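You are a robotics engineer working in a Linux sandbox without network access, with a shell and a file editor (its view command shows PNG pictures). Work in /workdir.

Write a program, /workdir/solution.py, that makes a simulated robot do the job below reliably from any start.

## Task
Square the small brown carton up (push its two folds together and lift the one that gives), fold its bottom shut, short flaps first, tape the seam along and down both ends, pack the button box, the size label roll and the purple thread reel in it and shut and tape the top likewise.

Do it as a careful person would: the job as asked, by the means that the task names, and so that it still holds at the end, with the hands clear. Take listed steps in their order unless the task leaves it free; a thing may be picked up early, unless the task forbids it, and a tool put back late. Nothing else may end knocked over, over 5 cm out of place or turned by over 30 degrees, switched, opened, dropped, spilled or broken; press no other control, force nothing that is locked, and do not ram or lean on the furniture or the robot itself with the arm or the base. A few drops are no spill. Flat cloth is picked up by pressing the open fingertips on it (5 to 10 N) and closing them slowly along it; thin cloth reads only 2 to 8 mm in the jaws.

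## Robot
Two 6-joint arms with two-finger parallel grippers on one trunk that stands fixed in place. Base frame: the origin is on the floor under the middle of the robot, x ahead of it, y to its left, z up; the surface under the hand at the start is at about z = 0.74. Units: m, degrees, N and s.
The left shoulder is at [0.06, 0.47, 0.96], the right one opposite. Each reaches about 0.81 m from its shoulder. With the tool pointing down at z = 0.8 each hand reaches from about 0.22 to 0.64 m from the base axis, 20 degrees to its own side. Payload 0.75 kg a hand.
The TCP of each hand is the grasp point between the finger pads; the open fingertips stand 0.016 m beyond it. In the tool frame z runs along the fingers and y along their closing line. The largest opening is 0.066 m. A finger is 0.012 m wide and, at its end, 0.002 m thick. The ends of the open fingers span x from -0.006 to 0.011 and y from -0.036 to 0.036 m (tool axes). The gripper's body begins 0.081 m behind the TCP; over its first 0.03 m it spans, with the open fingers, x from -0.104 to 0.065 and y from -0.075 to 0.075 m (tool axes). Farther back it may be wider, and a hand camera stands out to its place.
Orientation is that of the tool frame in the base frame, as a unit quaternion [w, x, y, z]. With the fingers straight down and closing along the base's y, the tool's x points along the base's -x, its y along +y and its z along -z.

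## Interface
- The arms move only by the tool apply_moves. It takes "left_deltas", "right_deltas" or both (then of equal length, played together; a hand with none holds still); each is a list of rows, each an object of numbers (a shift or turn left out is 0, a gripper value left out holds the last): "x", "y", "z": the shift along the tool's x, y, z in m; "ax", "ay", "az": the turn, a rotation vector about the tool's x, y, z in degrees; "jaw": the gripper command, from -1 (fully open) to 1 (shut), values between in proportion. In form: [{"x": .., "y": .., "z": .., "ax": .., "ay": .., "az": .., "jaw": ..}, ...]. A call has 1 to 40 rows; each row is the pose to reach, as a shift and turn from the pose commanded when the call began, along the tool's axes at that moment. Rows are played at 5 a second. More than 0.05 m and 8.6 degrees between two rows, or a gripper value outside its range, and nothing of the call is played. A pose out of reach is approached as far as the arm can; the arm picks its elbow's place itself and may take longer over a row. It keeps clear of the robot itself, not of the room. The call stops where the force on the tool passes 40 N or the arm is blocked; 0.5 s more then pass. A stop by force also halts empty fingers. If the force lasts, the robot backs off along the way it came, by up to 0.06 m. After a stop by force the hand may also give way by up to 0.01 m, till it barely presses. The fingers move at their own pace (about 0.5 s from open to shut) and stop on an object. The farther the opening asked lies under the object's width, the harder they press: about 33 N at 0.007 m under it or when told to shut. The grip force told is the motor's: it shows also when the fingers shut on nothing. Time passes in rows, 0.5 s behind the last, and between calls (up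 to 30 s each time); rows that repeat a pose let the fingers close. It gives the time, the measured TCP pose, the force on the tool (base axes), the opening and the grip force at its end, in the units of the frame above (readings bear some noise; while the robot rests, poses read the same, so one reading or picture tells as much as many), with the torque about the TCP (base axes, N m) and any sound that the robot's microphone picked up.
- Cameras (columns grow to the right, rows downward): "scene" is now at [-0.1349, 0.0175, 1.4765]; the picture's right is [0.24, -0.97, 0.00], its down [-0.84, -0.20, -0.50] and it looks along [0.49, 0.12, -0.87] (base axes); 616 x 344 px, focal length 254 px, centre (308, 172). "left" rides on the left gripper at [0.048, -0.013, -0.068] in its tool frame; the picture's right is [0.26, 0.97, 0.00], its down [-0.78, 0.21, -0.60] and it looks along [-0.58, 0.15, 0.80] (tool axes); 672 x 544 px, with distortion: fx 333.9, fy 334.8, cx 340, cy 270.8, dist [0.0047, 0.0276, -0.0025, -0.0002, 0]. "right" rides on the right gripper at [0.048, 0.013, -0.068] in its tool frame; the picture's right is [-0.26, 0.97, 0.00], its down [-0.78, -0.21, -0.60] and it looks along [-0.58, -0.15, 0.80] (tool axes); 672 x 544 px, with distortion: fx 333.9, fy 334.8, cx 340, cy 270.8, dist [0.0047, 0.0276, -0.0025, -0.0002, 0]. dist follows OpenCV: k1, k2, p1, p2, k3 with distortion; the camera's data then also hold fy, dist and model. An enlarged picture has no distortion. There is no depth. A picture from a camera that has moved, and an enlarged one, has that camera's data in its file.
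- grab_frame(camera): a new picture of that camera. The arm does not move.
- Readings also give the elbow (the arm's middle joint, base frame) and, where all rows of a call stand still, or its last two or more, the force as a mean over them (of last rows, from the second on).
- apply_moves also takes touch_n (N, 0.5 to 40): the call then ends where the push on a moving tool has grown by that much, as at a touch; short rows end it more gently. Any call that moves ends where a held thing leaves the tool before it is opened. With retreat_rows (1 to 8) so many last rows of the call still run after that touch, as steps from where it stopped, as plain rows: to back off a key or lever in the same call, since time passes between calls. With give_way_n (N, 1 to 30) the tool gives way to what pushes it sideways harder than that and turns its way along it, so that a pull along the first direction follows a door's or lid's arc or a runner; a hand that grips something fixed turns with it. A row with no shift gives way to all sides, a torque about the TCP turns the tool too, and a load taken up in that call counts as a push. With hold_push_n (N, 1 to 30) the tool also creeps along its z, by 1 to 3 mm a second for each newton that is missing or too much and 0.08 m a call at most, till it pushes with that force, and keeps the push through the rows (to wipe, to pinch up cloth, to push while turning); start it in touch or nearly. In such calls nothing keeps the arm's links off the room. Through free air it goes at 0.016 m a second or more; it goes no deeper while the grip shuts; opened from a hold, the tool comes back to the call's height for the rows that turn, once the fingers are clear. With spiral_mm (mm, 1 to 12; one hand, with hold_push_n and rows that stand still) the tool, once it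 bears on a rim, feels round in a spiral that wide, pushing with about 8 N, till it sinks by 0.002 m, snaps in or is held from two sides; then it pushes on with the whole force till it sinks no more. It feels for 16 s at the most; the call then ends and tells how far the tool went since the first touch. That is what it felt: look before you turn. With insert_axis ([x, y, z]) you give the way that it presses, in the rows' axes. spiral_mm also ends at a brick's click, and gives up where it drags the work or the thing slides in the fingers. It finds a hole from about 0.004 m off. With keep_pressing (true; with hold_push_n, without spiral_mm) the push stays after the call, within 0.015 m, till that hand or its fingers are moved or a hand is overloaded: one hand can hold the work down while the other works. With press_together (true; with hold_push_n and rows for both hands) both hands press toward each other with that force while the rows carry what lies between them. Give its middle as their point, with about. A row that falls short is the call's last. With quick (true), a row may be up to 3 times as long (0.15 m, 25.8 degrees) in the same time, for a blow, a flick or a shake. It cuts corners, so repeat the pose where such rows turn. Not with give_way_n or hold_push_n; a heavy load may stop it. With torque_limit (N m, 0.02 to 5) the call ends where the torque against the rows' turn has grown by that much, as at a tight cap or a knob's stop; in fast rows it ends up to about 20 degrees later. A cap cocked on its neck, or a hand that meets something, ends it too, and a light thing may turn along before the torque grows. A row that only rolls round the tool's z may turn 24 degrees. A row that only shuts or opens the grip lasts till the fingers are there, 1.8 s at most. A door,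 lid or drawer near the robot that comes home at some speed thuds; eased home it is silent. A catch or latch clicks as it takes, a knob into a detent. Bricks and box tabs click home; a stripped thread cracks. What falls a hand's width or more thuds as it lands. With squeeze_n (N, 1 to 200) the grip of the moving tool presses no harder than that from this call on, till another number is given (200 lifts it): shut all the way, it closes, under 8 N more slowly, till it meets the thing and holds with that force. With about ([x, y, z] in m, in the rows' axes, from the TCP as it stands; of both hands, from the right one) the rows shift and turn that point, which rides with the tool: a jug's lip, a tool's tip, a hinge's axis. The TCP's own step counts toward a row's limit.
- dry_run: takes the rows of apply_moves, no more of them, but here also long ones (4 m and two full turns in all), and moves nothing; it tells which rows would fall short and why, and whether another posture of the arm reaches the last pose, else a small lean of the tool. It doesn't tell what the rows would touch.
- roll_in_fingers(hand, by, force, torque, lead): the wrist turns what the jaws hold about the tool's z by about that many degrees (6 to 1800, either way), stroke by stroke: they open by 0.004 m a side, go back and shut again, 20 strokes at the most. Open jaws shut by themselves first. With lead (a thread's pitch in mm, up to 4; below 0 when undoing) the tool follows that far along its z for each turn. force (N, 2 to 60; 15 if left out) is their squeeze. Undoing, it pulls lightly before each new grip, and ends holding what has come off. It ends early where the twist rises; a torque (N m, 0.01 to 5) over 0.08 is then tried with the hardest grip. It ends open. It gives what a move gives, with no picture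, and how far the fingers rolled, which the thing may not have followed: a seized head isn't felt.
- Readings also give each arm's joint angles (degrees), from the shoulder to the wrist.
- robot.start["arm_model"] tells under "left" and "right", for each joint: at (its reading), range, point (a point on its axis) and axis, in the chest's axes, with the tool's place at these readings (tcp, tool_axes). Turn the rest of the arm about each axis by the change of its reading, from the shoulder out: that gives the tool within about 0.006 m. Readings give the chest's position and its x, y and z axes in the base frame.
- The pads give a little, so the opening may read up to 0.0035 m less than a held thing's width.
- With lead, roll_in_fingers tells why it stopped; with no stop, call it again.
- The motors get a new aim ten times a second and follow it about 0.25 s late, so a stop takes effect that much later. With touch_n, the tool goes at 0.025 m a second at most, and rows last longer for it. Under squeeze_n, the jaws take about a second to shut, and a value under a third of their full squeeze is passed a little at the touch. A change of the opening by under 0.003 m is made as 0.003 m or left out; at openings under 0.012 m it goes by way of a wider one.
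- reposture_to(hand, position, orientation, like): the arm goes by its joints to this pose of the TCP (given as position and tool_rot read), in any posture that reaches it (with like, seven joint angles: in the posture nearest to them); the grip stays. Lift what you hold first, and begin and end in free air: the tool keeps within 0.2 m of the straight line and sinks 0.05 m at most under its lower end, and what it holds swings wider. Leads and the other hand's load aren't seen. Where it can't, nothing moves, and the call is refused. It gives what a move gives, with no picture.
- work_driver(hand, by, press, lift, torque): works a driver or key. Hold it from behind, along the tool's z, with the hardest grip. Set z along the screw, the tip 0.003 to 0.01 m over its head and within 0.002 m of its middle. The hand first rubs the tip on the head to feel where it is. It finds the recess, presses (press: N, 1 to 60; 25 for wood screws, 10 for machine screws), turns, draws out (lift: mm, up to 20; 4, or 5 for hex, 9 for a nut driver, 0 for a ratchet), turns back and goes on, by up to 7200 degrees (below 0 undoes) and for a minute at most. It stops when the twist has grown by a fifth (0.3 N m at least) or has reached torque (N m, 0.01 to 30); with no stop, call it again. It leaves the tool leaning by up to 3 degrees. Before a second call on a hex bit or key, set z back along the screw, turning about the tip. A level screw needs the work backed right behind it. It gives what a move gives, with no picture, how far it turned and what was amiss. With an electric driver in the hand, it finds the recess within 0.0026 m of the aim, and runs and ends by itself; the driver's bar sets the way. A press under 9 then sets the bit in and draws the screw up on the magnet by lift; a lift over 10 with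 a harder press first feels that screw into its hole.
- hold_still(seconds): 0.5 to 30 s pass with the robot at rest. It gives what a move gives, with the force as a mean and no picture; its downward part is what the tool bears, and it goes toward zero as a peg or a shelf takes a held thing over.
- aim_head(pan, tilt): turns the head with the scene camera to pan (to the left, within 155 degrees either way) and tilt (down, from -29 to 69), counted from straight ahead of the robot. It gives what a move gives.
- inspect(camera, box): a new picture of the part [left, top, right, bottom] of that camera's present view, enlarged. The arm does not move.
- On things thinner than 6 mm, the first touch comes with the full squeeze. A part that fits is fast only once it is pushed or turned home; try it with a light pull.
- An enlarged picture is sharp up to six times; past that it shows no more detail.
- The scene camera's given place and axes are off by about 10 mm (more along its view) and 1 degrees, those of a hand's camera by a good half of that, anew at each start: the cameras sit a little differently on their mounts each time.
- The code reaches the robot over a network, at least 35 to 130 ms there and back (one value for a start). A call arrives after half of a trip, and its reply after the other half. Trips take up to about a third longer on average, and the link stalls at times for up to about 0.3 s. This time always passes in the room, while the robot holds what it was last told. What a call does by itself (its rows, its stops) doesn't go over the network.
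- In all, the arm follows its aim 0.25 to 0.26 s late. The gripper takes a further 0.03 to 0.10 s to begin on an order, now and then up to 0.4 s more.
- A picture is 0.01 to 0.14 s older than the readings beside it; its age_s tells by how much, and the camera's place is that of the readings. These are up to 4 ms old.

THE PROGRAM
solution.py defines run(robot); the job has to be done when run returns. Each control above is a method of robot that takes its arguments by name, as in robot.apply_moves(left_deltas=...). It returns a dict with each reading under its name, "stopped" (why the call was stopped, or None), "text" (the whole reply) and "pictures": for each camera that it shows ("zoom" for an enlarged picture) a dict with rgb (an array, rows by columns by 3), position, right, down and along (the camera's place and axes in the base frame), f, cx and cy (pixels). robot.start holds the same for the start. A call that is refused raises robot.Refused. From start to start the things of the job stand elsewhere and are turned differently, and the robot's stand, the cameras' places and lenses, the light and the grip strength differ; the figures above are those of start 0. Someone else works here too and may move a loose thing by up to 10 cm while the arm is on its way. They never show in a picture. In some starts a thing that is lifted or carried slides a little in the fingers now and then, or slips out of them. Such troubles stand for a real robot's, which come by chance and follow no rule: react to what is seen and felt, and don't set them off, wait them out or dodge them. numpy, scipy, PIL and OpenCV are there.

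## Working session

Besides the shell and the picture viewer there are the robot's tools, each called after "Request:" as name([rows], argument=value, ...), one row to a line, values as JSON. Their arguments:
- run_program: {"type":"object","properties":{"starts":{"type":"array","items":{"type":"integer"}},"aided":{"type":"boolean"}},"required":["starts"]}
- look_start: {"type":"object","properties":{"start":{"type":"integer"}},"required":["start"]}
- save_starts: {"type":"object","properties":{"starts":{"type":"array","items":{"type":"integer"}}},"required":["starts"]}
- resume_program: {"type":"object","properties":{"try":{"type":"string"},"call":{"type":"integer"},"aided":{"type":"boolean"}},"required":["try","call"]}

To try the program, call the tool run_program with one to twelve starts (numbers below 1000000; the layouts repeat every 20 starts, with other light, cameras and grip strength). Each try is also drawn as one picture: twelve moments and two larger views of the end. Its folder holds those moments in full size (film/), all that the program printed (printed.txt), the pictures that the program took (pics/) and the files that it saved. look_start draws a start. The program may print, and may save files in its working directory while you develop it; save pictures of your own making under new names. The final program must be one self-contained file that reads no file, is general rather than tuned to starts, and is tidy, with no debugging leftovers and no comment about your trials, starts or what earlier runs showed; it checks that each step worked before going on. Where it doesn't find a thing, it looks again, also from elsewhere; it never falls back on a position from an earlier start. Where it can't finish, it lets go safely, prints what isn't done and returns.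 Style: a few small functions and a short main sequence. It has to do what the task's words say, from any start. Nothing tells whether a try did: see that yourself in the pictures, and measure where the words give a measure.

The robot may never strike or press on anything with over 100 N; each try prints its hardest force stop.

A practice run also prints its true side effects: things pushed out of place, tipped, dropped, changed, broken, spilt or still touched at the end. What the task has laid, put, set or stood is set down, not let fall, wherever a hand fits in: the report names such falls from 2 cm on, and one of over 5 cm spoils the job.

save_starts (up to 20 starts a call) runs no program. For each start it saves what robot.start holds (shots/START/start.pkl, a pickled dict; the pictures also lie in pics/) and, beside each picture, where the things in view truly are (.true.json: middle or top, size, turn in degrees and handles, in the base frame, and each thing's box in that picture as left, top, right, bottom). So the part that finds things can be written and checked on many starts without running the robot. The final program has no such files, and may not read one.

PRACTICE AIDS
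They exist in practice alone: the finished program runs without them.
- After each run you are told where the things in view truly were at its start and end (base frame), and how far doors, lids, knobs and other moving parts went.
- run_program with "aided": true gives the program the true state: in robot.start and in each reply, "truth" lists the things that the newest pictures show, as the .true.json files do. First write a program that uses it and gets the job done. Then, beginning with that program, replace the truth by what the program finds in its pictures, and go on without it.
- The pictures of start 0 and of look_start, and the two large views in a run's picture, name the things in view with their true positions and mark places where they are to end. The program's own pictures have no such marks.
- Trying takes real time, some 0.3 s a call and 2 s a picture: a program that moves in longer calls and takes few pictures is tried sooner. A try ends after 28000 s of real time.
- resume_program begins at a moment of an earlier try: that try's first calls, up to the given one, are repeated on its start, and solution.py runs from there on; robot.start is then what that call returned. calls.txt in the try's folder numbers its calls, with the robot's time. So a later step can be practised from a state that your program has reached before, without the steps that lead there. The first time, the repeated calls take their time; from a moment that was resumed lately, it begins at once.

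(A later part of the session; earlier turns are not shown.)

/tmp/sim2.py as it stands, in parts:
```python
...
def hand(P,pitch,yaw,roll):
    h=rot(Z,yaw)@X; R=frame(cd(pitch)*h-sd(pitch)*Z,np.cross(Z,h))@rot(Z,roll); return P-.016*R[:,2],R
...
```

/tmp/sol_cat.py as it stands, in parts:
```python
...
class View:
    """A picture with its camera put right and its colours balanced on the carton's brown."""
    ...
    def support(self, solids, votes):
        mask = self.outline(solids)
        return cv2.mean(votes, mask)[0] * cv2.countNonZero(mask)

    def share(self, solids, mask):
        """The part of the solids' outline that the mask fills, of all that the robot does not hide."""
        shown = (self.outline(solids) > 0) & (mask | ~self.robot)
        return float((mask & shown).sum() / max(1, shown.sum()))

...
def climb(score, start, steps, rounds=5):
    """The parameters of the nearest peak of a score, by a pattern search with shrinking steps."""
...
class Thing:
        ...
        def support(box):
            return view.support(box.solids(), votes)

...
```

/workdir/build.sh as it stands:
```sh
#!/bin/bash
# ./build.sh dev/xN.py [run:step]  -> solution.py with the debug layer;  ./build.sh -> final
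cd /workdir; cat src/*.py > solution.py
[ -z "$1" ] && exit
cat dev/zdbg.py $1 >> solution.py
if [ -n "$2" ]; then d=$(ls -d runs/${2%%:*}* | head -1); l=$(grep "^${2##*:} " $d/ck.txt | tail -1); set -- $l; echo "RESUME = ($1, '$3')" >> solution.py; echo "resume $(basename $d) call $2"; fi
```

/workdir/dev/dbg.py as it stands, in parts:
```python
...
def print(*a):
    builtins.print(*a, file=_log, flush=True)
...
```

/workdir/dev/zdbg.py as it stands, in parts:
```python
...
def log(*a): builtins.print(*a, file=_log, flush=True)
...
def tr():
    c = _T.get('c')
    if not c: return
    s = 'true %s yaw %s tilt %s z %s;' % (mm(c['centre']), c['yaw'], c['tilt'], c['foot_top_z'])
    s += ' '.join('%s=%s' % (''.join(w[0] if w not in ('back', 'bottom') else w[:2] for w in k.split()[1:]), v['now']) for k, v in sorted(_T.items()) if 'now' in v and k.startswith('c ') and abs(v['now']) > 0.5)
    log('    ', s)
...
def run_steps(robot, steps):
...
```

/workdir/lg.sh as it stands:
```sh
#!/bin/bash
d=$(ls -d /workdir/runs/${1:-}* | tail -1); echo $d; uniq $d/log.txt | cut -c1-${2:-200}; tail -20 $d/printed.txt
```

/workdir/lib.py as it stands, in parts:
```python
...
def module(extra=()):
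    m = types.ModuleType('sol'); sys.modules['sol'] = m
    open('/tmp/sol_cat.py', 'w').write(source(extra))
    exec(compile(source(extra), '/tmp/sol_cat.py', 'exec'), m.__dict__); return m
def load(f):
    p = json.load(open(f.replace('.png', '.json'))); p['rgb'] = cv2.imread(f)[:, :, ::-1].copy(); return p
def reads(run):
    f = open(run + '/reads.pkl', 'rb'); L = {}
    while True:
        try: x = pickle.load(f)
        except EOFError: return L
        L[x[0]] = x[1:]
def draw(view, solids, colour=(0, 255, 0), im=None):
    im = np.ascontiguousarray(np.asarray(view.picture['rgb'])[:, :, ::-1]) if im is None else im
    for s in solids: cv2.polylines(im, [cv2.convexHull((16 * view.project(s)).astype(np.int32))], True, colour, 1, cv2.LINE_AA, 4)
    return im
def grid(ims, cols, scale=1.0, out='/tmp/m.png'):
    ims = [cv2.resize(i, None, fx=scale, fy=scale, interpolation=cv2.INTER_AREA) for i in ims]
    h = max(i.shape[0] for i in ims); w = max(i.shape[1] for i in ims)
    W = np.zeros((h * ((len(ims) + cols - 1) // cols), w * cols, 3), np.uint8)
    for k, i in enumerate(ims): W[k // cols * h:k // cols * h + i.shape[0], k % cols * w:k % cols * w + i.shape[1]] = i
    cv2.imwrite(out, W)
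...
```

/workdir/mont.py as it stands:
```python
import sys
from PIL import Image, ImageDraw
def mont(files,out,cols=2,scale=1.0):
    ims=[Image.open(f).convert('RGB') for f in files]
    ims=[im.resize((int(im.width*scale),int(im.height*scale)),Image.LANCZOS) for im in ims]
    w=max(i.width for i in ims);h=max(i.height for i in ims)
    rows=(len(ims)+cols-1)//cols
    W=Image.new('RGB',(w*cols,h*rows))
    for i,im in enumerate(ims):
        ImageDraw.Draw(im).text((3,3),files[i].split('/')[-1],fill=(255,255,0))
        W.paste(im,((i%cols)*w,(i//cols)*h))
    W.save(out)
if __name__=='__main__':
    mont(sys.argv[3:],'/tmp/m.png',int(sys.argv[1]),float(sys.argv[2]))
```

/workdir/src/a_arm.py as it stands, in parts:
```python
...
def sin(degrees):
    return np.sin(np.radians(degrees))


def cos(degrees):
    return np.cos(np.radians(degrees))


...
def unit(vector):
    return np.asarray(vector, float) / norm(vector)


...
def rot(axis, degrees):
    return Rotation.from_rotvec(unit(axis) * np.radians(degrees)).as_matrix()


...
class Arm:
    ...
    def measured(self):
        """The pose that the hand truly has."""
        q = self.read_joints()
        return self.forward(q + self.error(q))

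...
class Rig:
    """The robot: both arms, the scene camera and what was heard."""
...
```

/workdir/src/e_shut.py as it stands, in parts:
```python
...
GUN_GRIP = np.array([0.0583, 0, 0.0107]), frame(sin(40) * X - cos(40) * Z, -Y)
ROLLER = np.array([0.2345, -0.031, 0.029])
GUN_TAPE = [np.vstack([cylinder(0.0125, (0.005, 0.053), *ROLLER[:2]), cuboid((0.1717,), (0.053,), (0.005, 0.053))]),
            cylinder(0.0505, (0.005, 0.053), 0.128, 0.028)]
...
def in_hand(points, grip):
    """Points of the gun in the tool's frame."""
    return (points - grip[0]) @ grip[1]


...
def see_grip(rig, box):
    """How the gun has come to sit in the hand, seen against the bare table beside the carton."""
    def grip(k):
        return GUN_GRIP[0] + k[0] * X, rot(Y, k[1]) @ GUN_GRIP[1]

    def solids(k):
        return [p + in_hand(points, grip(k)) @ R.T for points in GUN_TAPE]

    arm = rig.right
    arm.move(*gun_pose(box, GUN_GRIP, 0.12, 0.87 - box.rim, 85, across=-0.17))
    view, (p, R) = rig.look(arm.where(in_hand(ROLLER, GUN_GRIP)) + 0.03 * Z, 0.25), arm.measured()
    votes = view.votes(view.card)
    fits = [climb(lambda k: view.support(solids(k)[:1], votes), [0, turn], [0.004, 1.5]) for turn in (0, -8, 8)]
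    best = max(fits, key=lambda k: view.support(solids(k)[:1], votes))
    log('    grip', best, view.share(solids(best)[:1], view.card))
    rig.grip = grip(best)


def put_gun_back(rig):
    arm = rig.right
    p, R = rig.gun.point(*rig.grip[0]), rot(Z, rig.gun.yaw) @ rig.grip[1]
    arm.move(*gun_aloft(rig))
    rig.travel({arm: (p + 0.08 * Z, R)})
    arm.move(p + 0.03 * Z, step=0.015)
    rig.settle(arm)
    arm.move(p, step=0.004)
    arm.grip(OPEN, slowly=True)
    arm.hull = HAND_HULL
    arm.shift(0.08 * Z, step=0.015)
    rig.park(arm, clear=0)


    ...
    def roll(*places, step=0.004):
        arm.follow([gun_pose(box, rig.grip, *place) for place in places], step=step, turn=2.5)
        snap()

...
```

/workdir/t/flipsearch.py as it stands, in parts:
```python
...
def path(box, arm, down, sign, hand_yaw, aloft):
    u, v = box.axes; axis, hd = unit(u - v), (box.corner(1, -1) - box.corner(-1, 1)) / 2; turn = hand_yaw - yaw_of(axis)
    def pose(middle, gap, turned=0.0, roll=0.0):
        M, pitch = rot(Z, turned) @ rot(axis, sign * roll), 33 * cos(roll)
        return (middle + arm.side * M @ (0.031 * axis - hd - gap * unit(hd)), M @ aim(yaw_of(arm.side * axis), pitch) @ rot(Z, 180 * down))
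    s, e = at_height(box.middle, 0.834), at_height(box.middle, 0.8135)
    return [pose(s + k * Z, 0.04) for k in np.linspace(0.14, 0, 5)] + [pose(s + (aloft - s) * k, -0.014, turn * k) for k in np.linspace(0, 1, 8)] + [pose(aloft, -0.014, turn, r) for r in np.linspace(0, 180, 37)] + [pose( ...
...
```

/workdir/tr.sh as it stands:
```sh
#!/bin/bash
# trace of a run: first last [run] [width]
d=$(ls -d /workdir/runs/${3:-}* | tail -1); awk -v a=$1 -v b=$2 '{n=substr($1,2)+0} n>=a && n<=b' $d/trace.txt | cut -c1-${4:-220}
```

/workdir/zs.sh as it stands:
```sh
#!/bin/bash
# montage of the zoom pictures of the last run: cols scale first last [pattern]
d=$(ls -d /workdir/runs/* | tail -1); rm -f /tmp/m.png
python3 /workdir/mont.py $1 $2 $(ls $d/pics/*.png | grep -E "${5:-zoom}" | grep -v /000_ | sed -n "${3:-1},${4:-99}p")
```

Request:
resume_program(try="060_start6", call=198, aided=true)

```text
start 6: the program ran to its end; ended at 836 s after 124 calls; force stops 3, the hardest at 43 N; side effects: parcel right is still touched; picture: runs/061_start6/film.png
truly, at the start (base frame, m): small brown carton middle [0.477, -0.115, 0.742], turned -90.0 degrees; button box middle [0.369, 0.05, 0.756], turned -152.0 degrees; small brown carton inside top [0.435, -0.115, 0.808], turned -90.0 degrees; size label roll middle [0.498, 0.131, 0.755], turned 73.0 degrees; purple thread reel middle [0.507, 0.04, 0.769], turned -40.0 degrees; small brown carton left bottom flap middle [0.4, -0.085, 0.748], turned to 0.0 degrees (shut 90.0, open 0.0); small brown carton front bottom flap middle [0.396, -0.115, 0.742], turned to 0.0 degrees (shut 90.0, open 0.0); small brown carton back bottom flap middle [0.396, -0.245, 0.75], turned to 0.0 degrees (shut 90.0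, open 0.0); green thumb knob middle [0.449, 0.21, 0.757], turned -90.0 degrees; small brown carton left wall middle [0.477, -0.085, 0.748], turned to 2.0 degrees (shut 90.0, open 0.0); blue thumb knob middle [0.501, 0.21, 0.757], turned -90.0 degrees; tension spring middle [0.449, 0.26, 0.757], turned -90.0 degrees; small brown carton back wall middle [0.477, -0.245, 0.75], turned to 178.0 degrees (shut 90.0, open 0.0); tension spring middle [0.501, 0.26, 0.757], turned -90.0 degrees; yellow thumb knob middle [0.553, 0.21, 0.757], turned -90.0 degrees; spring peg board middle [0.527, 0.235, 0.747], turned -90.0 degrees
truly, at the end (base frame, m): small brown carton middle [0.34, -0.099, 0.798], turned -145.0 degrees; button box middle [0.384, 0.077, 0.756], turned -138.0 degrees; small brown carton inside top [0.3, -0.032, 0.785], turned -145.0 degrees; size label roll middle [0.498, 0.131, 0.755], turned 73.0 degrees; purple thread reel middle [0.507, 0.04, 0.769], turned -40.0 degrees; tension spring middle [0.449, 0.26, 0.757], turned -90.0 degrees; eyelet bar middle [0.462, 0.44, 0.75], turned -88.0 degrees; green thumb knob middle [0.449, 0.21, 0.757], turned -90.0 degrees; tension spring middle [0.501, 0.26, 0.757], turned -90.0 degrees; blue thumb knob middle [0.501, 0.21, 0.757], turned -90.0 degrees; small brown carton left wall middle [0.369, -0.004, 0.855], turned to 87.1 degrees (shut 90.0, open 0.0); small brown carton back wall middle [0.25, -0.011, 0.844], turned to 92.9 degrees (shut 90.0, open 0.0); spring peg board middle [0.527, 0.235, 0.747], turned -90.0 degrees; tension spring middle [0.553, 0.26, 0.757], turned -90.0 degrees; small brown carton left top flap middle [0.365, -0.043, 0.922], turned to 0.0 degrees (shut 90.0, open 0.0); small brown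 carton back top flap middle [0.245, -0.052, 0.914], turned to -1.2 degrees (shut 90.0, open 0.0)
truly, parts that move: small brown carton left bottom flap turns from 90 (shut) to 0 (open) degrees: 0 at the start, 0 to 90.1 on the way, 88.6 at the end; small brown carton front bottom flap turns from 90 (shut) to 0 (open) degrees: 0 at the start, -1.3 to 90.4 on the way, 53.6 at the end; small brown carton back bottom flap turns from 90 (shut) to 0 (open) degrees: 0 at the start, 0 to 90.4 on the way, 52.2 at the end; small brown carton left wall turns from 90 (shut) to 0 (open) degrees: 2 at the start, 2 to 92.8 on the way, 87.1 at the end; small brown carton back wall turns from 90 (shut) to 0 (open) degrees: 178 at the start, 87.2 to 178 on the way, 92.9 at the end; small brown carton right bottom flap turns from 90 (shut) to 0 (open) degrees: 86.6 at the start, 86.4 to 90.1 on the way, 88.5 at the end; small brown carton right wall turns from 90 (shut) to 0 (open) degrees: 89 at the start, 87 to 92.8 on the way, 87.1 at the end; small brown carton front top flap turns from 90 (shut) to 0 (open) degrees: 0.7 at the start, -1.4 to 11.6 on the way, 0.8 at the end
```

```bash
cd /workdir && ./lg.sh | grep -v "  true" | cut -c1-150| head -40; ./tr.sh 198 330 061 300 | grep -v "park\|look\|travel\|settle" | sed 's/<[a-z_]*[0-9]* / /; s/ t90 z(80[56] 902)//; s/ lbof=[0-9]* lw/ lw/; s/ rbof=[0-9]*//' | head -75; ./zs.sh 5 0.64 1 30
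```

```text
/workdir/runs/061_start6
== 8 fold_long_flaps #198 t=500
    box #199 (410 -129) yaw -31.3 angle 85.0 flaps [ 0. -0.] err (-1 1) 1.7 true angle 88.0
    box #213 (406 -132) yaw -30.7 angle 84.5 flaps [49. -0.] err (-1 1) 1.3 true angle 87.5
    box #229 (407 -129) yaw -31.7 angle 83.7 flaps [42. 53.] err (-2 1) 0.3 true angle 87.7
== 9 take_gun #229 t=602
    the tape gun (442 -488) 10 err (4 1)
== 10 tape_seam #239 t=637
    box #240 (407 -130) yaw -31.4 angle 84.9 flaps [44. 53.] err (-1 1) 0.6 true angle 87.7
    grip [ 0.06 -6.25] 0.9778053060803138
  #281 STOP stopped in row 2 (left hand): the force on the tool passed its limit at 40 N (the readings are from after the stop); the
== 11 put_gun_back #286 t=729
== 12 turn_over #302 t=776
    box #303 (286 -24) yaw -35.4 angle 85.5 flaps [90 90] err (-2 -1) 3.6 true angle 91.3
  #311 STOP stopped in row 14 (left hand): the force on the tool passed its limit at 40 N (the readings are from after the stop); th
  #316 STOP stopped in row 17 (left hand): the force on the tool passed its limit at 43 N (the readings are from after the stop); th
== end #321 t=835
#201 t508 fold_long1039 |R (368 -164 980) e(-2 0 -6) F(2 -1 4) w0
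#203 t511 fold_long1041 |R (376 -155 973) e(1 1 7) F(-7 -4 9) w0 || (374 -184 854) y-33 batf=2 fbof=7 lw=88
#205 t515 fold_long1043 |R (399 -118 943) e(3 1 10) F(-1 0 2) w0 || (373 -187 854) y-33 fbof=54 lw=88
#207 t519 fold_long1045 |R (409 -104 897) e(5 2 14) F(-5 -6 13) w0 || (374 -184 854) y-33 batf=4 fbof=90 lw=88
#209 t540 wait278 || (374 -184 854) y-33 batf=5 fbof=90 lw=88
#210 t544 fold_long1048 |R (398 -118 989) e(0 -1 -4) F(0 1 -6) w0 || (370 -188 854) y-32 fbof=53 lw=88
#215 t558 fold_long1039 |L (447 -95 974) e(0 1 -11) F(1 -1 5) w0 || (370 -188 854) y-32 fbof=53 lw=87
#219 t563 fold_long1041 |L (443 -103 974) e(2 2 17) F(-7 8 9) w0 || (369 -189 854) y-32 babof=3 fbof=53 lw=87
#221 t567 fold_long1043 |L (420 -145 944) e(-1 -3 24) F(-6 6 6) w0 || (374 -188 854) y-32 babof=55 batf=5 fbof=53 lw=88
#223 t571 fold_long1045 |L (411 -158 897) e(-1 -3 28) F(-10 14 9) w0 || (371 -189 854) y-32 babof=90 fbof=47 ftf=4 lw=88
#225 t592 wait278 || (371 -189 854) y-32 babof=90 fbof=46 ftf=4 lw=88
#226 t597 fold_long1048 |L (418 -146 990) e(-1 -1 -3) F(0 -1 -5) w0 || (371 -186 854) y-32 babof=53 fbof=46 lw=88
#234 t620 take_gun1093 |R (495 -477 746) e(-4 2 -4) F(-4 0 5) w66
#236 t625 grip234 |R (500 -480 752) e(1 -2 2) F(3 1 0) w22
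#237 t627 take_gun1097 |R (495 -480 823) e(-4 -2 -8) F(2 0 -9) w22
#241 t639 see_grip1112 |R (439 -331 1036) e(-5 -1 -13) F(-8 -1 -6) w22 ROLLER est(114 -178 -44) true(110 -167 -33)
#244 t645 hold_down1138 |L (361 -103 959) e(-3 1 -13) F(-6 10 0) w66
#247 t652 hold_down1140 |L (367 -111 910) e(3 -7 30) F(1 -2 14) w66 || (371 -185 854) y-32 babof=90 fbof=87 lw=88
#248 t656 roll1152 |R (539 -194 958) e(-5 -2 -15) F(1 -1 1) w22 ROLLER est(122 -8 -62) true(123 -17 -108) || (371 -185 854) y-32 babof=90 fbof=88 lw=88
#253 t661 roll1152 |R (527 -180 972) e(15 -9 -1) F(15 2 -5) w22 ROLLER est(107 -2 -49) true(110 -11 -96)
#255 t664 roll1152 |R (532 -183 1009) e(15 -8 -3) F(3 -2 -10) w22 ROLLER est(107 -4 -10) true(110 -13 -57)
#257 t668 roll1152 |R (517 -173 1021) e(19 -10 -1) F(17 2 -2) w22 ROLLER est(104 -4 4) true(111 -13 -45) || (353 -171 854) y-32 babof=90 fbof=88 lw=88
#259 t672 roll1152 |R (471 -144 1017) e(19 -9 0) F(15 3 -4) w22 ROLLER est(110 -9 4) true(111 -15 -46) || (292 -124 854) y-33 babof=90 fbof=87 lw=88
#261 t675 let_up1144 |L (365 -103 954) e(0 0 -1) F(1 -1 -6) w66 || (251 -107 845) y-36 t84 z(785 906) babof=53 fbof=53 lw=87
#262 t677 let_up1145 |L (370 -1 960) e(2 0 5) F(6 -8 -2) w66
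#263 t683 roll1152 |R (368 -77 1015) e(8 3 3) F(1 0 0) w22 ROLLER est(135 11 8) true(174 7 -28)
#266 t688 hold_down1138 |L (463 -136 956) e(12 8 -16) F(-13 16 0) w0
#271 t696 hold_down1140 |L (437 -154 900) e(-14 -9 20) F(4 1 7) w0 || (251 -107 845) y-36 t84 z(785 905) babof=56 fbof=53 lw=87
#272 t702 roll1152 |R (300 -32 1018) e(27 -5 10) F(5 -10 0) w22 ROLLER est(75 -3 17) true(118 -40 -9) || (252 -100 846) y-34 t85 z(785 906) babof=82 fbof=55 lw=93
#274 t706 roll1152 |R (298 -30 1007) e(14 3 23) F(1 6 6) w23 ROLLER est(72 2 6) true(125 -35 -12) || (254 -101 847) y-34 t86 z(788 905) babof=86 fbof=62 lw=93
#276 t709 roll1152 |R (306 -30 978) e(20 4 28) F(2 2 15) w25 ROLLER est(76 15 -21) true(145 -25 -19) || (252 -106 851) y-36 t89 z(801 902) babof=90 batf=-3 fbof=73 ftf=10 lw=93
#278 t714 roll1152 |R (334 -50 992) e(27 -3 39) F(3 1 15) w30 ROLLER est(57 17 -30) true(148 -22 -40) || (251 -107 852) y-37 t89 z(803 901) babof=82 fbof=78 ftf=12 lw=93
#280 t718 let_up1144 |L (448 -141 916) e(-3 3 -39) F(5 3 -19) w0 || (250 -105 851) y-37 t89 z(801 901) babof=82 fbof=78 ftf=10 lw=93
#281 t719 let_up1145 |L (441 -140 911) e(-14 -99 -44) F(-10 12 0) w0 || (251 -105 852) y-37 t89 z(802 902) babof=82 fbof=78 ftf=10 lw=93 STOP stopped in row 2 (left hand): the force on the tool passed its limit at 40 N (the readings
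#285 t729 roll1152 |R (301 -34 1107) e(21 -4 26) F(2 -1 -9) w22 ROLLER est(61 -37 88) true(88 -67 42) || (250 -59 870) y-31 t91 z(789 951) babof=53 fbof=44 lw=92
#287 t733 put_gun_b1124 |R (437 -451 1162) e(15 -3 37) F(-6 3 -9) w22 ROLLER est(410 -239 140) true(436 -251 93) || (248 -76 844) y-39 t83 z(783 905) babof=53 fbof=44 lw=91
#291 t751 put_gun_b1126 |R (584 -473 810) e(27 -5 29) F(-7 0 1) w22
#296 t756 put_gun_b1128 |R (565 -466 758) e(8 1 7) F(-6 1 4) w22
#297 t759 grip234 |R (567 -467 758) e(10 0 8) F(-3 1 3) w66
#298 t761 put_gun_b1131 |R (560 -467 837) e(2 1 7) F(7 2 -6) w66
#306 t788 go1191 |L (241 97 831) e(-3 3 -5) F(-1 0 4) w66 |R (354 -147 859) e(25 -5 23) F(1 1 4) w66
#311 t794 go1191 |L (260 59 832) e(0 17 -4) F(3 -2 -1) w66 |R (334 -115 834) e(21 -24 -2) F(2 2 -1) w66 || (256 -81 848) y-35 t86 z(789 906) babof=53 fbof=44 lw=87 STOP stopped in row 14 (left hand): the force on the tool passed its limit at 40 N (the reading
#312 t801 go1191 |L (403 -39 938) e(3 13 -12) F(-14 21 -1) w66 |R (459 -219 949) e(20 -30 -1) F(-3 -12 1) w66 || (387 -178 964) y-39 t90 z(903 1024) babof=53 fbof=44 lw=87
#313 t807 go1191 |L (438 -34 925) e(22 20 -10) F(-8 17 1) w66 |R (436 -203 970) e(12 -17 6) F(-7 -11 5) w66 || (421 -169 903) y-99 t50 z(825 981) babof=53 fbof=44 lw=87
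#314 t813 go1191 |L (452 -28 940) e(22 21 -10) F(13 -3 -2) w66 |R (414 -204 949) e(4 -14 -1) F(8 -6 -2) w66 || (483 -166 933) y-137 t96 z(884 982) babof=52 fbof=44 lw=87
#315 t819 go1191 |L (323 64 895) e(22 21 -7) F(11 9 -5) w66 |R (286 -111 896) e(5 -13 -5) F(1 -14 4) w66 || (355 -71 880) y-137 t94 z(828 932) babof=52 fbof=44 lw=87
#316 t823 go1191 |L (326 57 835) e(30 10 29) F(3 0 1) w66 |R (285 -114 807) e(9 -20 1) F(0 -1 -3) w66 || (355 -74 802) y-140 t86 z(736 867) babof=90 fbof=77 lw=87 STOP stopped in row 17 (left hand): the force on the tool passed its limit at 43 N (the reading
#317 t826 go1191 |L (299 104 813) e(-1 -1 4) F(4 -6 -7) w66 |R (271 -152 814) e(-1 1 4) F(4 4 -5) w66 || (341 -88 800) y-144 t72 z(723 877) babof=52 fbof=56 lw=87
#322 t836 wait278
```

View /tmp/m.png

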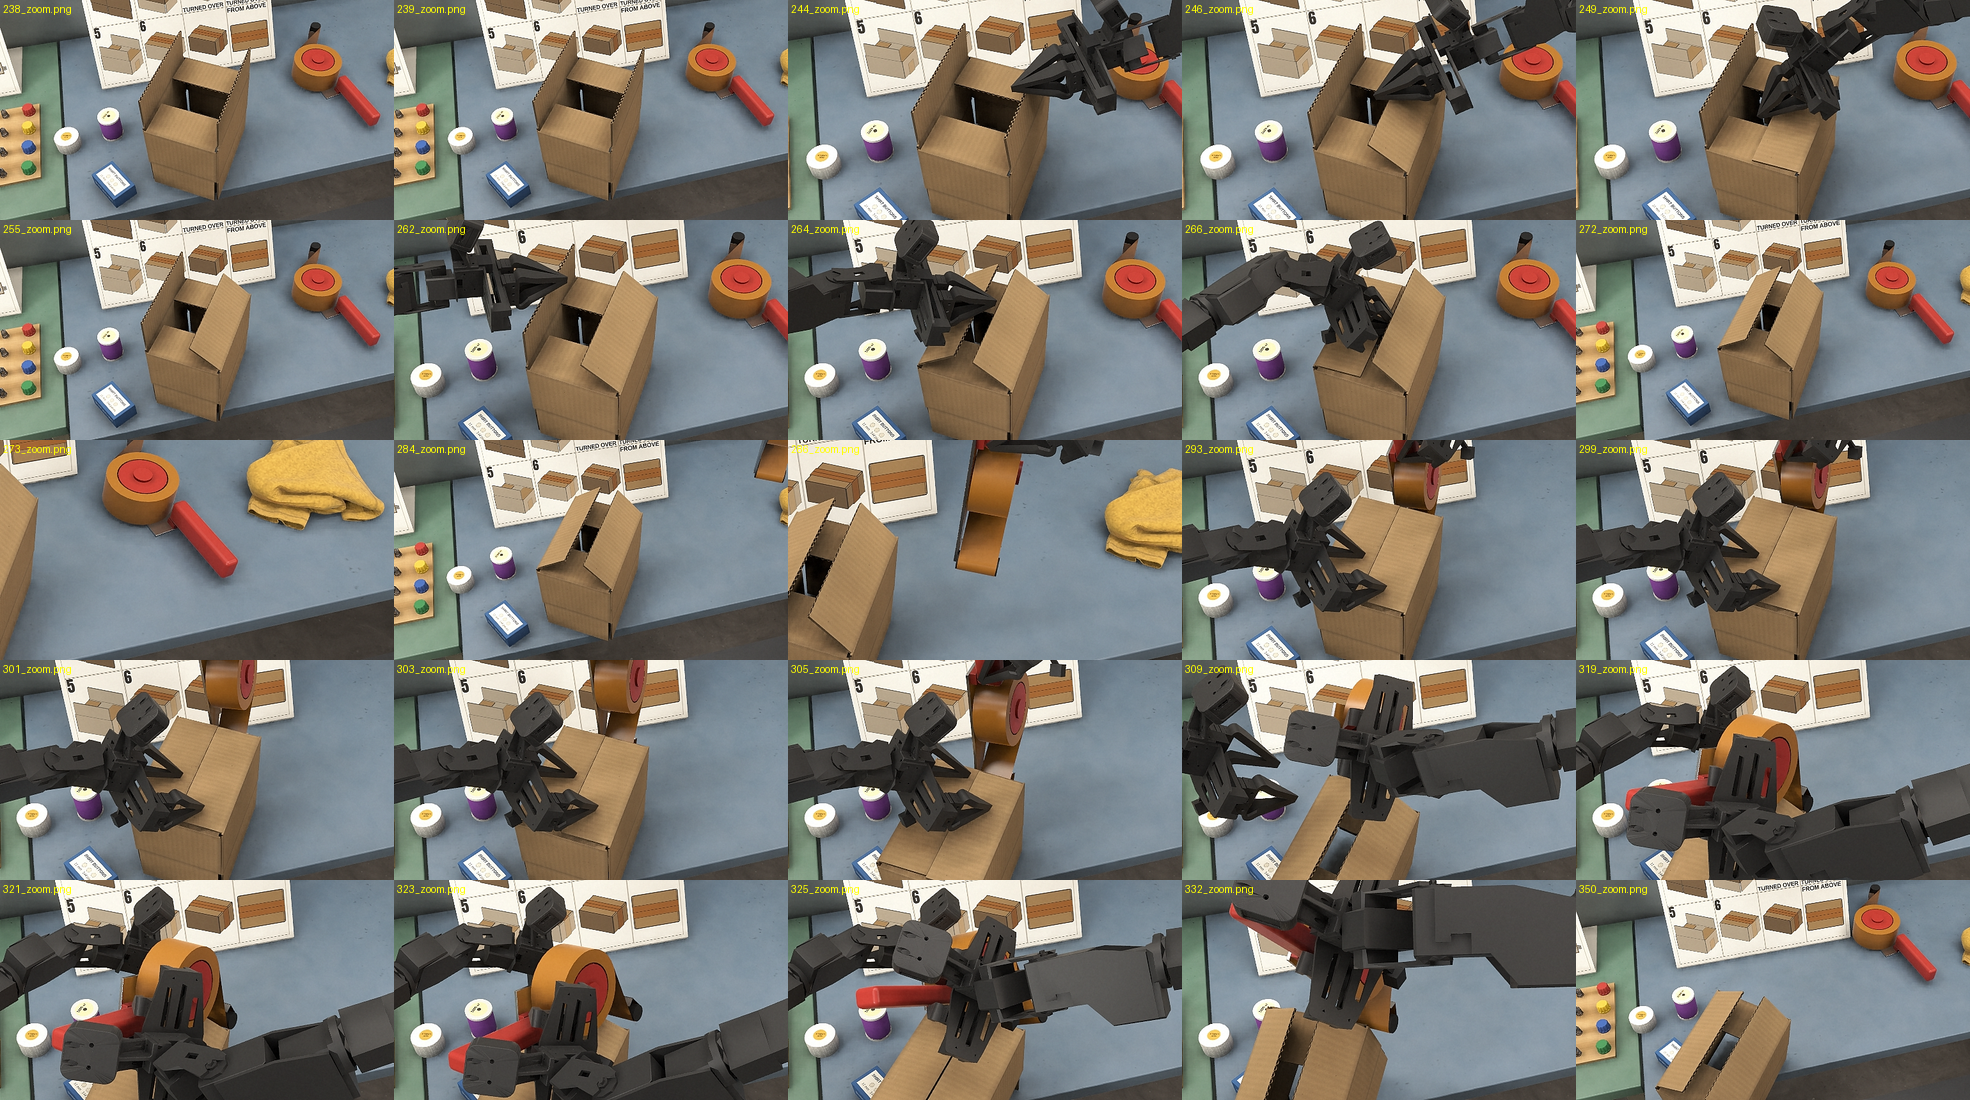

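```bash
cd /workdir
cat > t/gunv.py <<'EOF'
import sys; sys.path.insert(0,'/workdir'); from lib import *
S=module(); globals().update({k:v for k,v in vars(S).items() if not k.startswith('__')})
d=sorted(glob.glob('/workdir/runs/%s*'%sys.argv[1]))[-1]; L=reads(d); n=int(sys.argv[3])
class Rb: pass
r,T,name,ce,cg,lo,ro=L[n]; view=View(load(d+'/pics/%s_zoom.png'%sys.argv[2]),ce,cg)
rb=Rb(); rb.start=dict(r,pictures={'scene':None}); a=Rig(rb).right; a.offsets=ro; p,R=a.measured()
grip=lambda k:(GUN_GRIP[0]+k[0]*X, rot(Y,k[1])@GUN_GRIP[1])
solids=lambda k:[p+in_hand(pts,grip(k))@R.T for pts in GUN_TAPE]
votes=view.votes(view.card|view.masks['red'])
for t in (0,-8,8):
    k=climb(lambda k:view.support(solids(k),votes),[0,t],[0.004,1.5]); print(k,view.support(solids(k),votes),view.share(solids(k),view.card|view.masks['red']))
g=T['red tape gun']; Gm=R@GUN_GRIP[1].T; h=np.array(g['handles'][0]); e=unit(np.array(g['centre'])-h); w=unit(Gm[:,2]-e*(e@Gm[:,2])); A=cos(10.9)*e-sin(10.9)*np.cross(w,e); Q=h+0.2345*A-0.031*np.cross(w,A)
print('err before',1000*(Q-p-R@in_hand(ROLLER,GUN_GRIP))@Gm,'after',1000*(Q-p-R@in_hand(ROLLER,grip(k)))@Gm)
im=draw(view,solids([0,0]),(255,0,0)); im=draw(view,solids(k),(0,255,0),im); m=np.ascontiguousarray(view.picture['rgb'][:,:,::-1])//3; m[view.card]=(0,128,255); m[view.robot]=(90,0,0)
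grid([im[:,150:450],m[:,150:450]],2,2.5)
EOF
ls runs/061_start6/pics | sed -n 23,28p; python3 t/gunv.py 061 286 241
```

```text
284_zoom.json
284_zoom.png
286_zoom.json
286_zoom.png
293_zoom.json
293_zoom.png
[ 0.0125 -4.125 ] 11266.0 0.9459309689677011
[ 0.0125 -4.1562] 11262.0 0.9459138422553056
[ 0.0125 -4.0938] 11279.0 0.946763843777232
err before [-11.242   -2.8955  -9.9513] after [ 0.3693 -2.8955  1.7817]
```

View /tmp/m.png

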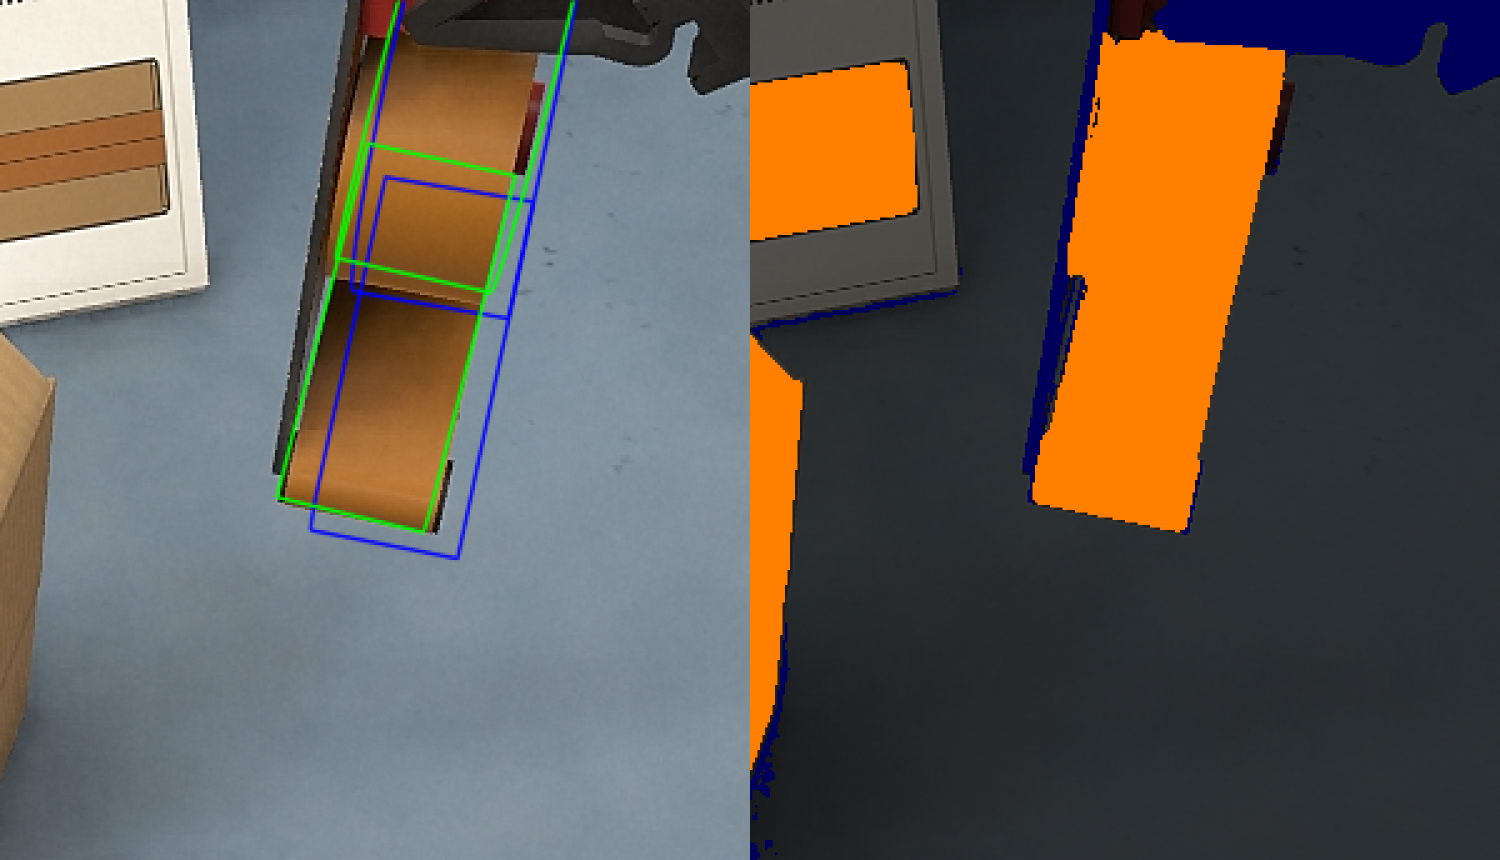

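```bash
cd /workdir && python3 - <<'EOF'
s=open('src/e_shut.py').read()
a=s.index('    votes = view.votes(view.card)\n    fits = [climb(lambda k: view.support(solids(k)[:1]'); b=s.index('def put_gun_back')
s=s[:a]+'''    votes = view.votes(view.card | view.masks['red'])
    fits = [climb(lambda k: view.support(solids(k), votes), [0, turn], [0.004, 1.5]) for turn in (-3, -12, 6)]
    best = max(fits, key=lambda k: view.support(solids(k), votes))
    log('    grip', best, view.share(solids(best)[:1], view.card))
    rig.grip = grip(best)


'''+s[b:]
open('src/e_shut.py','w').write(s)
EOF
cat > dev/x2.py <<'EOF'
TEST = [survey, calibrate, find_everything, open_and_stand, square_up, set_in_place, fold_short_flaps, set_in_place, fold_long_flaps, take_gun, tape_seam, put_gun_back]
def run(robot): run_steps(robot, TEST)
EOF
cat > trs.sh <<'EOF'
#!/bin/bash
# short trace: first last [run] [width]
/workdir/tr.sh $1 $2 "$3" 400 | grep -v "park\|look\|travel\|settle" | sed 's/<[a-z_]*[0-9]* / /; s/ t90 z(80[56] 902)//; s/ lbof=[0-9]* lw/ lw/; s/ rbof=[0-9]*//' | cut -c1-${4:-230}
EOF
chmod +x trs.sh; ./build.sh dev/x2.py 061:10
```

```text
resume 061_start6 call 239
```

Request:
resume_program(try="061_start6", call=239, aided=true)

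```text
start 6: the program ran to its end; ended at 775 s after 60 calls; force stops 2, the hardest at 58 N; side effects: parcel gun on the floor; picture: runs/062_start6/film.png
truly, at the start (base frame, m): small brown carton middle [0.477, -0.115, 0.742], turned -90.0 degrees; button box middle [0.369, 0.05, 0.756], turned -152.0 degrees; small brown carton inside top [0.435, -0.115, 0.808], turned -90.0 degrees; size label roll middle [0.498, 0.131, 0.755], turned 73.0 degrees; purple thread reel middle [0.507, 0.04, 0.769], turned -40.0 degrees; small brown carton left bottom flap middle [0.4, -0.085, 0.748], turned to 0.0 degrees (shut 90.0, open 0.0); small brown carton front bottom flap middle [0.396, -0.115, 0.742], turned to 0.0 degrees (shut 90.0, open 0.0); small brown carton back bottom flap middle [0.396, -0.245, 0.75], turned to 0.0 degrees (shut 90.0, open 0.0); green thumb knob middle [0.449, 0.21, 0.757], turned -90.0 degrees; small brown carton left wall middle [0.477, -0.085, 0.748], turned to 2.0 degrees (shut 90.0, open 0.0); blue thumb knob middle [0.501, 0.21, 0.757], turned -90.0 degrees; tension spring middle [0.449, 0.26, 0.757], turned -90.0 degrees; small brown carton back wall middle [0.477, -0.245, 0.75], turned to 178.0 degrees (shut 90.0, open 0.0); tension spring middle [0.501, 0.26, 0.757], turned -90.0 degrees; yellow thumb knob middle [0.553, 0.21, 0.757], turned -90.0 degrees; spring peg board middle [0.527, 0.235, 0.747], turned -90.0 degrees
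truly, at the end (base frame, m): small brown carton middle [0.444, -0.091, 0.854], turned -42.0 degrees; button box middle [0.369, 0.05, 0.756], turned -152.0 degrees; size label roll middle [0.498, 0.131, 0.755], turned 73.0 degrees; purple thread reel middle [0.624, 0.105, 0.769], turned -53.0 degrees; tension spring middle [0.449, 0.26, 0.757], turned -90.0 degrees; eyelet bar middle [0.462, 0.44, 0.75], turned -88.0 degrees; green thumb knob middle [0.449, 0.21, 0.757], turned -90.0 degrees; blue thumb knob middle [0.501, 0.21, 0.757], turned -90.0 degrees; small brown carton left wall middle [0.419, 0.021, 0.854], turned to 87.1 degrees (shut 90.0, open 0.0); spring peg board middle [0.527, 0.235, 0.747], turned -90.0 degrees; small brown carton left bottom flap middle [0.442, -0.002, 0.899], turned to 88.6 degrees (shut 90.0, open 0.0)
truly, parts that move: small brown carton left bottom flap turns from 90 (shut) to 0 (open) degrees: 0 at the start, 0 to 99.3 on the way, 88.6 at the end; small brown carton front bottom flap turns from 90 (shut) to 0 (open) degrees: 0 at the start, 0 to 90.4 on the way, 53.1 at the end; small brown carton back bottom flap turns from 90 (shut) to 0 (open) degrees: 0 at the start, 0 to 90.4 on the way, 52 at the end; small brown carton left wall turns from 90 (shut) to 0 (open) degrees: 2 at the start, 2 to 88.1 on the way, 87.1 at the end; small brown carton back wall turns from 90 (shut) to 0 (open) degrees: 178 at the start, 91.9 to 178 on the way, 92.9 at the end; small brown carton right bottom flap turns from 90 (shut) to 0 (open) degrees: 86.4 at the start, 86.4 to 90.1 on the way, 88.5 at the end; small brown carton right wall turns from 90 (shut) to 0 (open) degrees: 88 at the start, 87.1 to 88.1 on the way, 87.1 at the end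; small brown carton front top flap turns from 90 (shut) to 0 (open) degrees: 0.7 at the start, -1.4 to 3.5 on the way, 0.7 at the end
```

```bash
cd /workdir && ./lg.sh | grep -v "  true" | cut -c1-150| head -20; ./trs.sh 239 290 062; ./zs.sh 4 0.8 3 14
```

```text
/workdir/runs/062_start6
== 10 tape_seam #239 t=636
    box #240 (408 -130) yaw -31.3 angle 85.0 flaps [45. 53.] err (-1 1) 0.7 true angle 87.7
    grip [  0.012 -33.844] 0.9340068079499286
  #264 heard thud, thud, thud
  #264 STOP stopped in row 10 (right hand): the held thing left the tool; the commanded pose is now the measured one
== 11 put_gun_back #286 t=734
  #290 STOP stopped in row 4 (right hand): the force on the tool passed its limit at 40 N (the readings are from after the stop); th
  #291 STOP stopped in row 4 (right hand): the force on the tool passed its limit at 58 N (the readings are from after the stop); th
== end #298 t=774
#241 t639 see_grip1112 |R (441 -332 1037) e(-4 -2 -11) F(-5 -1 -3) w22 ROLLER est(117 -176 -42) true(109 -90 -16)
#244 t644 hold_down1138 |L (362 -103 959) e(-3 1 -13) F(-7 11 0) w66
#247 t651 hold_down1140 |L (368 -111 910) e(3 -7 30) F(1 -3 13) w66 || (371 -186 854) y-32 babof=90 fbof=88 lw=88
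#248 t657 roll1152 |R (540 -192 999) e(-1 -2 -22) F(18 10 -1) w22 ROLLER est(124 -9 -68) true(117 -18 -66)
#253 t662 roll1152 |R (527 -180 1018) e(19 -10 -3) F(20 8 1) w22 ROLLER est(112 -4 -50) true(111 -13 -48) || (371 -185 854) y-32 babof=90 fbof=88 lw=88
#255 t665 roll1152 |R (530 -178 1059) e(14 -4 0) F(-14 -10 -14) w22 ROLLER est(104 -1 -7) true(113 -10 -7)
#257 t669 roll1152 |R (509 -160 1078) e(9 5 7) F(16 9 10) w22 ROLLER est(63 7 13) true(59 -12 15) || (371 -185 854) y-32 babof=90 fbof=90 lw=88
#259 t673 roll1152 |R (471 -137 1072) e(12 2 8) F(16 9 8) w22 ROLLER est(-1 9 13) true(-7 -11 17) || (369 -187 854) y-32 babof=90 fbof=90 ftf=3 lw=88
#261 t677 let_up1144 |L (366 -104 953) e(1 0 -2) F(1 -1 -6) w66 || (369 -187 854) y-32 babof=88 fbof=90 ftf=3 lw=88
#262 t678 let_up1145 |L (370 -2 959) e(1 -1 4) F(6 -9 -1) w66
#263 t684 roll1152 |R (378 -82 1055) e(13 1 5) F(3 -3 1) w22 ROLLER est(6 -9 -5) true(-17 -83 13) || (374 -174 854) y-34 babof=53 fbof=54 lw=88
#264 t688 roll1152 |R (337 -57 1050) e(4 5 5) F(0 2 1) w0 || (475 -47 854) y-57 babof=53 fbof=53 lw=88 HEARD thud, thud, thud STOP stopped in row 10 (right hand): the held thing left the tool; the commanded pose is now th
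#267 t693 hold_down1138 |L (450 -143 949) e(-1 1 -23) F(-14 14 1) w0 || (453 -113 854) y-37 babof=53 fbof=53 lw=88
#272 t701 hold_down1140 |L (458 -148 906) e(7 -3 26) F(1 -1 12) w0 || (450 -126 854) y-34 babof=67 fbof=84 lw=88
#273 t707 roll1152 |R (245 -10 1043) e(1 -1 3) F(0 -12 -2) w0 || (450 -126 854) y-34 babof=67 fbof=84 lw=88
#275 t711 roll1152 |R (253 -15 1017) e(0 0 2) F(1 15 0) w0
#277 t713 roll1152 |R (257 -16 985) e(1 0 3) F(0 1 4) w0
#279 t720 roll1152 |R (293 -39 999) e(0 -1 1) F(3 11 0) w0
#281 t724 let_up1144 |L (453 -143 950) e(2 1 -5) F(8 -8 -4) w0 || (454 -118 854) y-32 babof=52 fbof=53 lw=87
#282 t725 let_up1145 |L (463 -44 957) e(8 -2 2) F(13 -10 -2) w0 || (444 -91 854) y-42 babof=52 fbof=53 lw=87
#285 t734 roll1152 |R (262 -22 1127) e(0 -2 3) F(-3 -14 -8) w0
#287 t738 put_gun_b1124 |R (419 -450 1122) e(-2 -3 -3) F(-5 2 -4) w0
#290 t751 put_gun_b1126 |R (511 -471 811) e(1 5 31) F(-2 1 5) w0 STOP stopped in row 4 (right hand): the force on the tool passed its limit at 40 N (the reading
```

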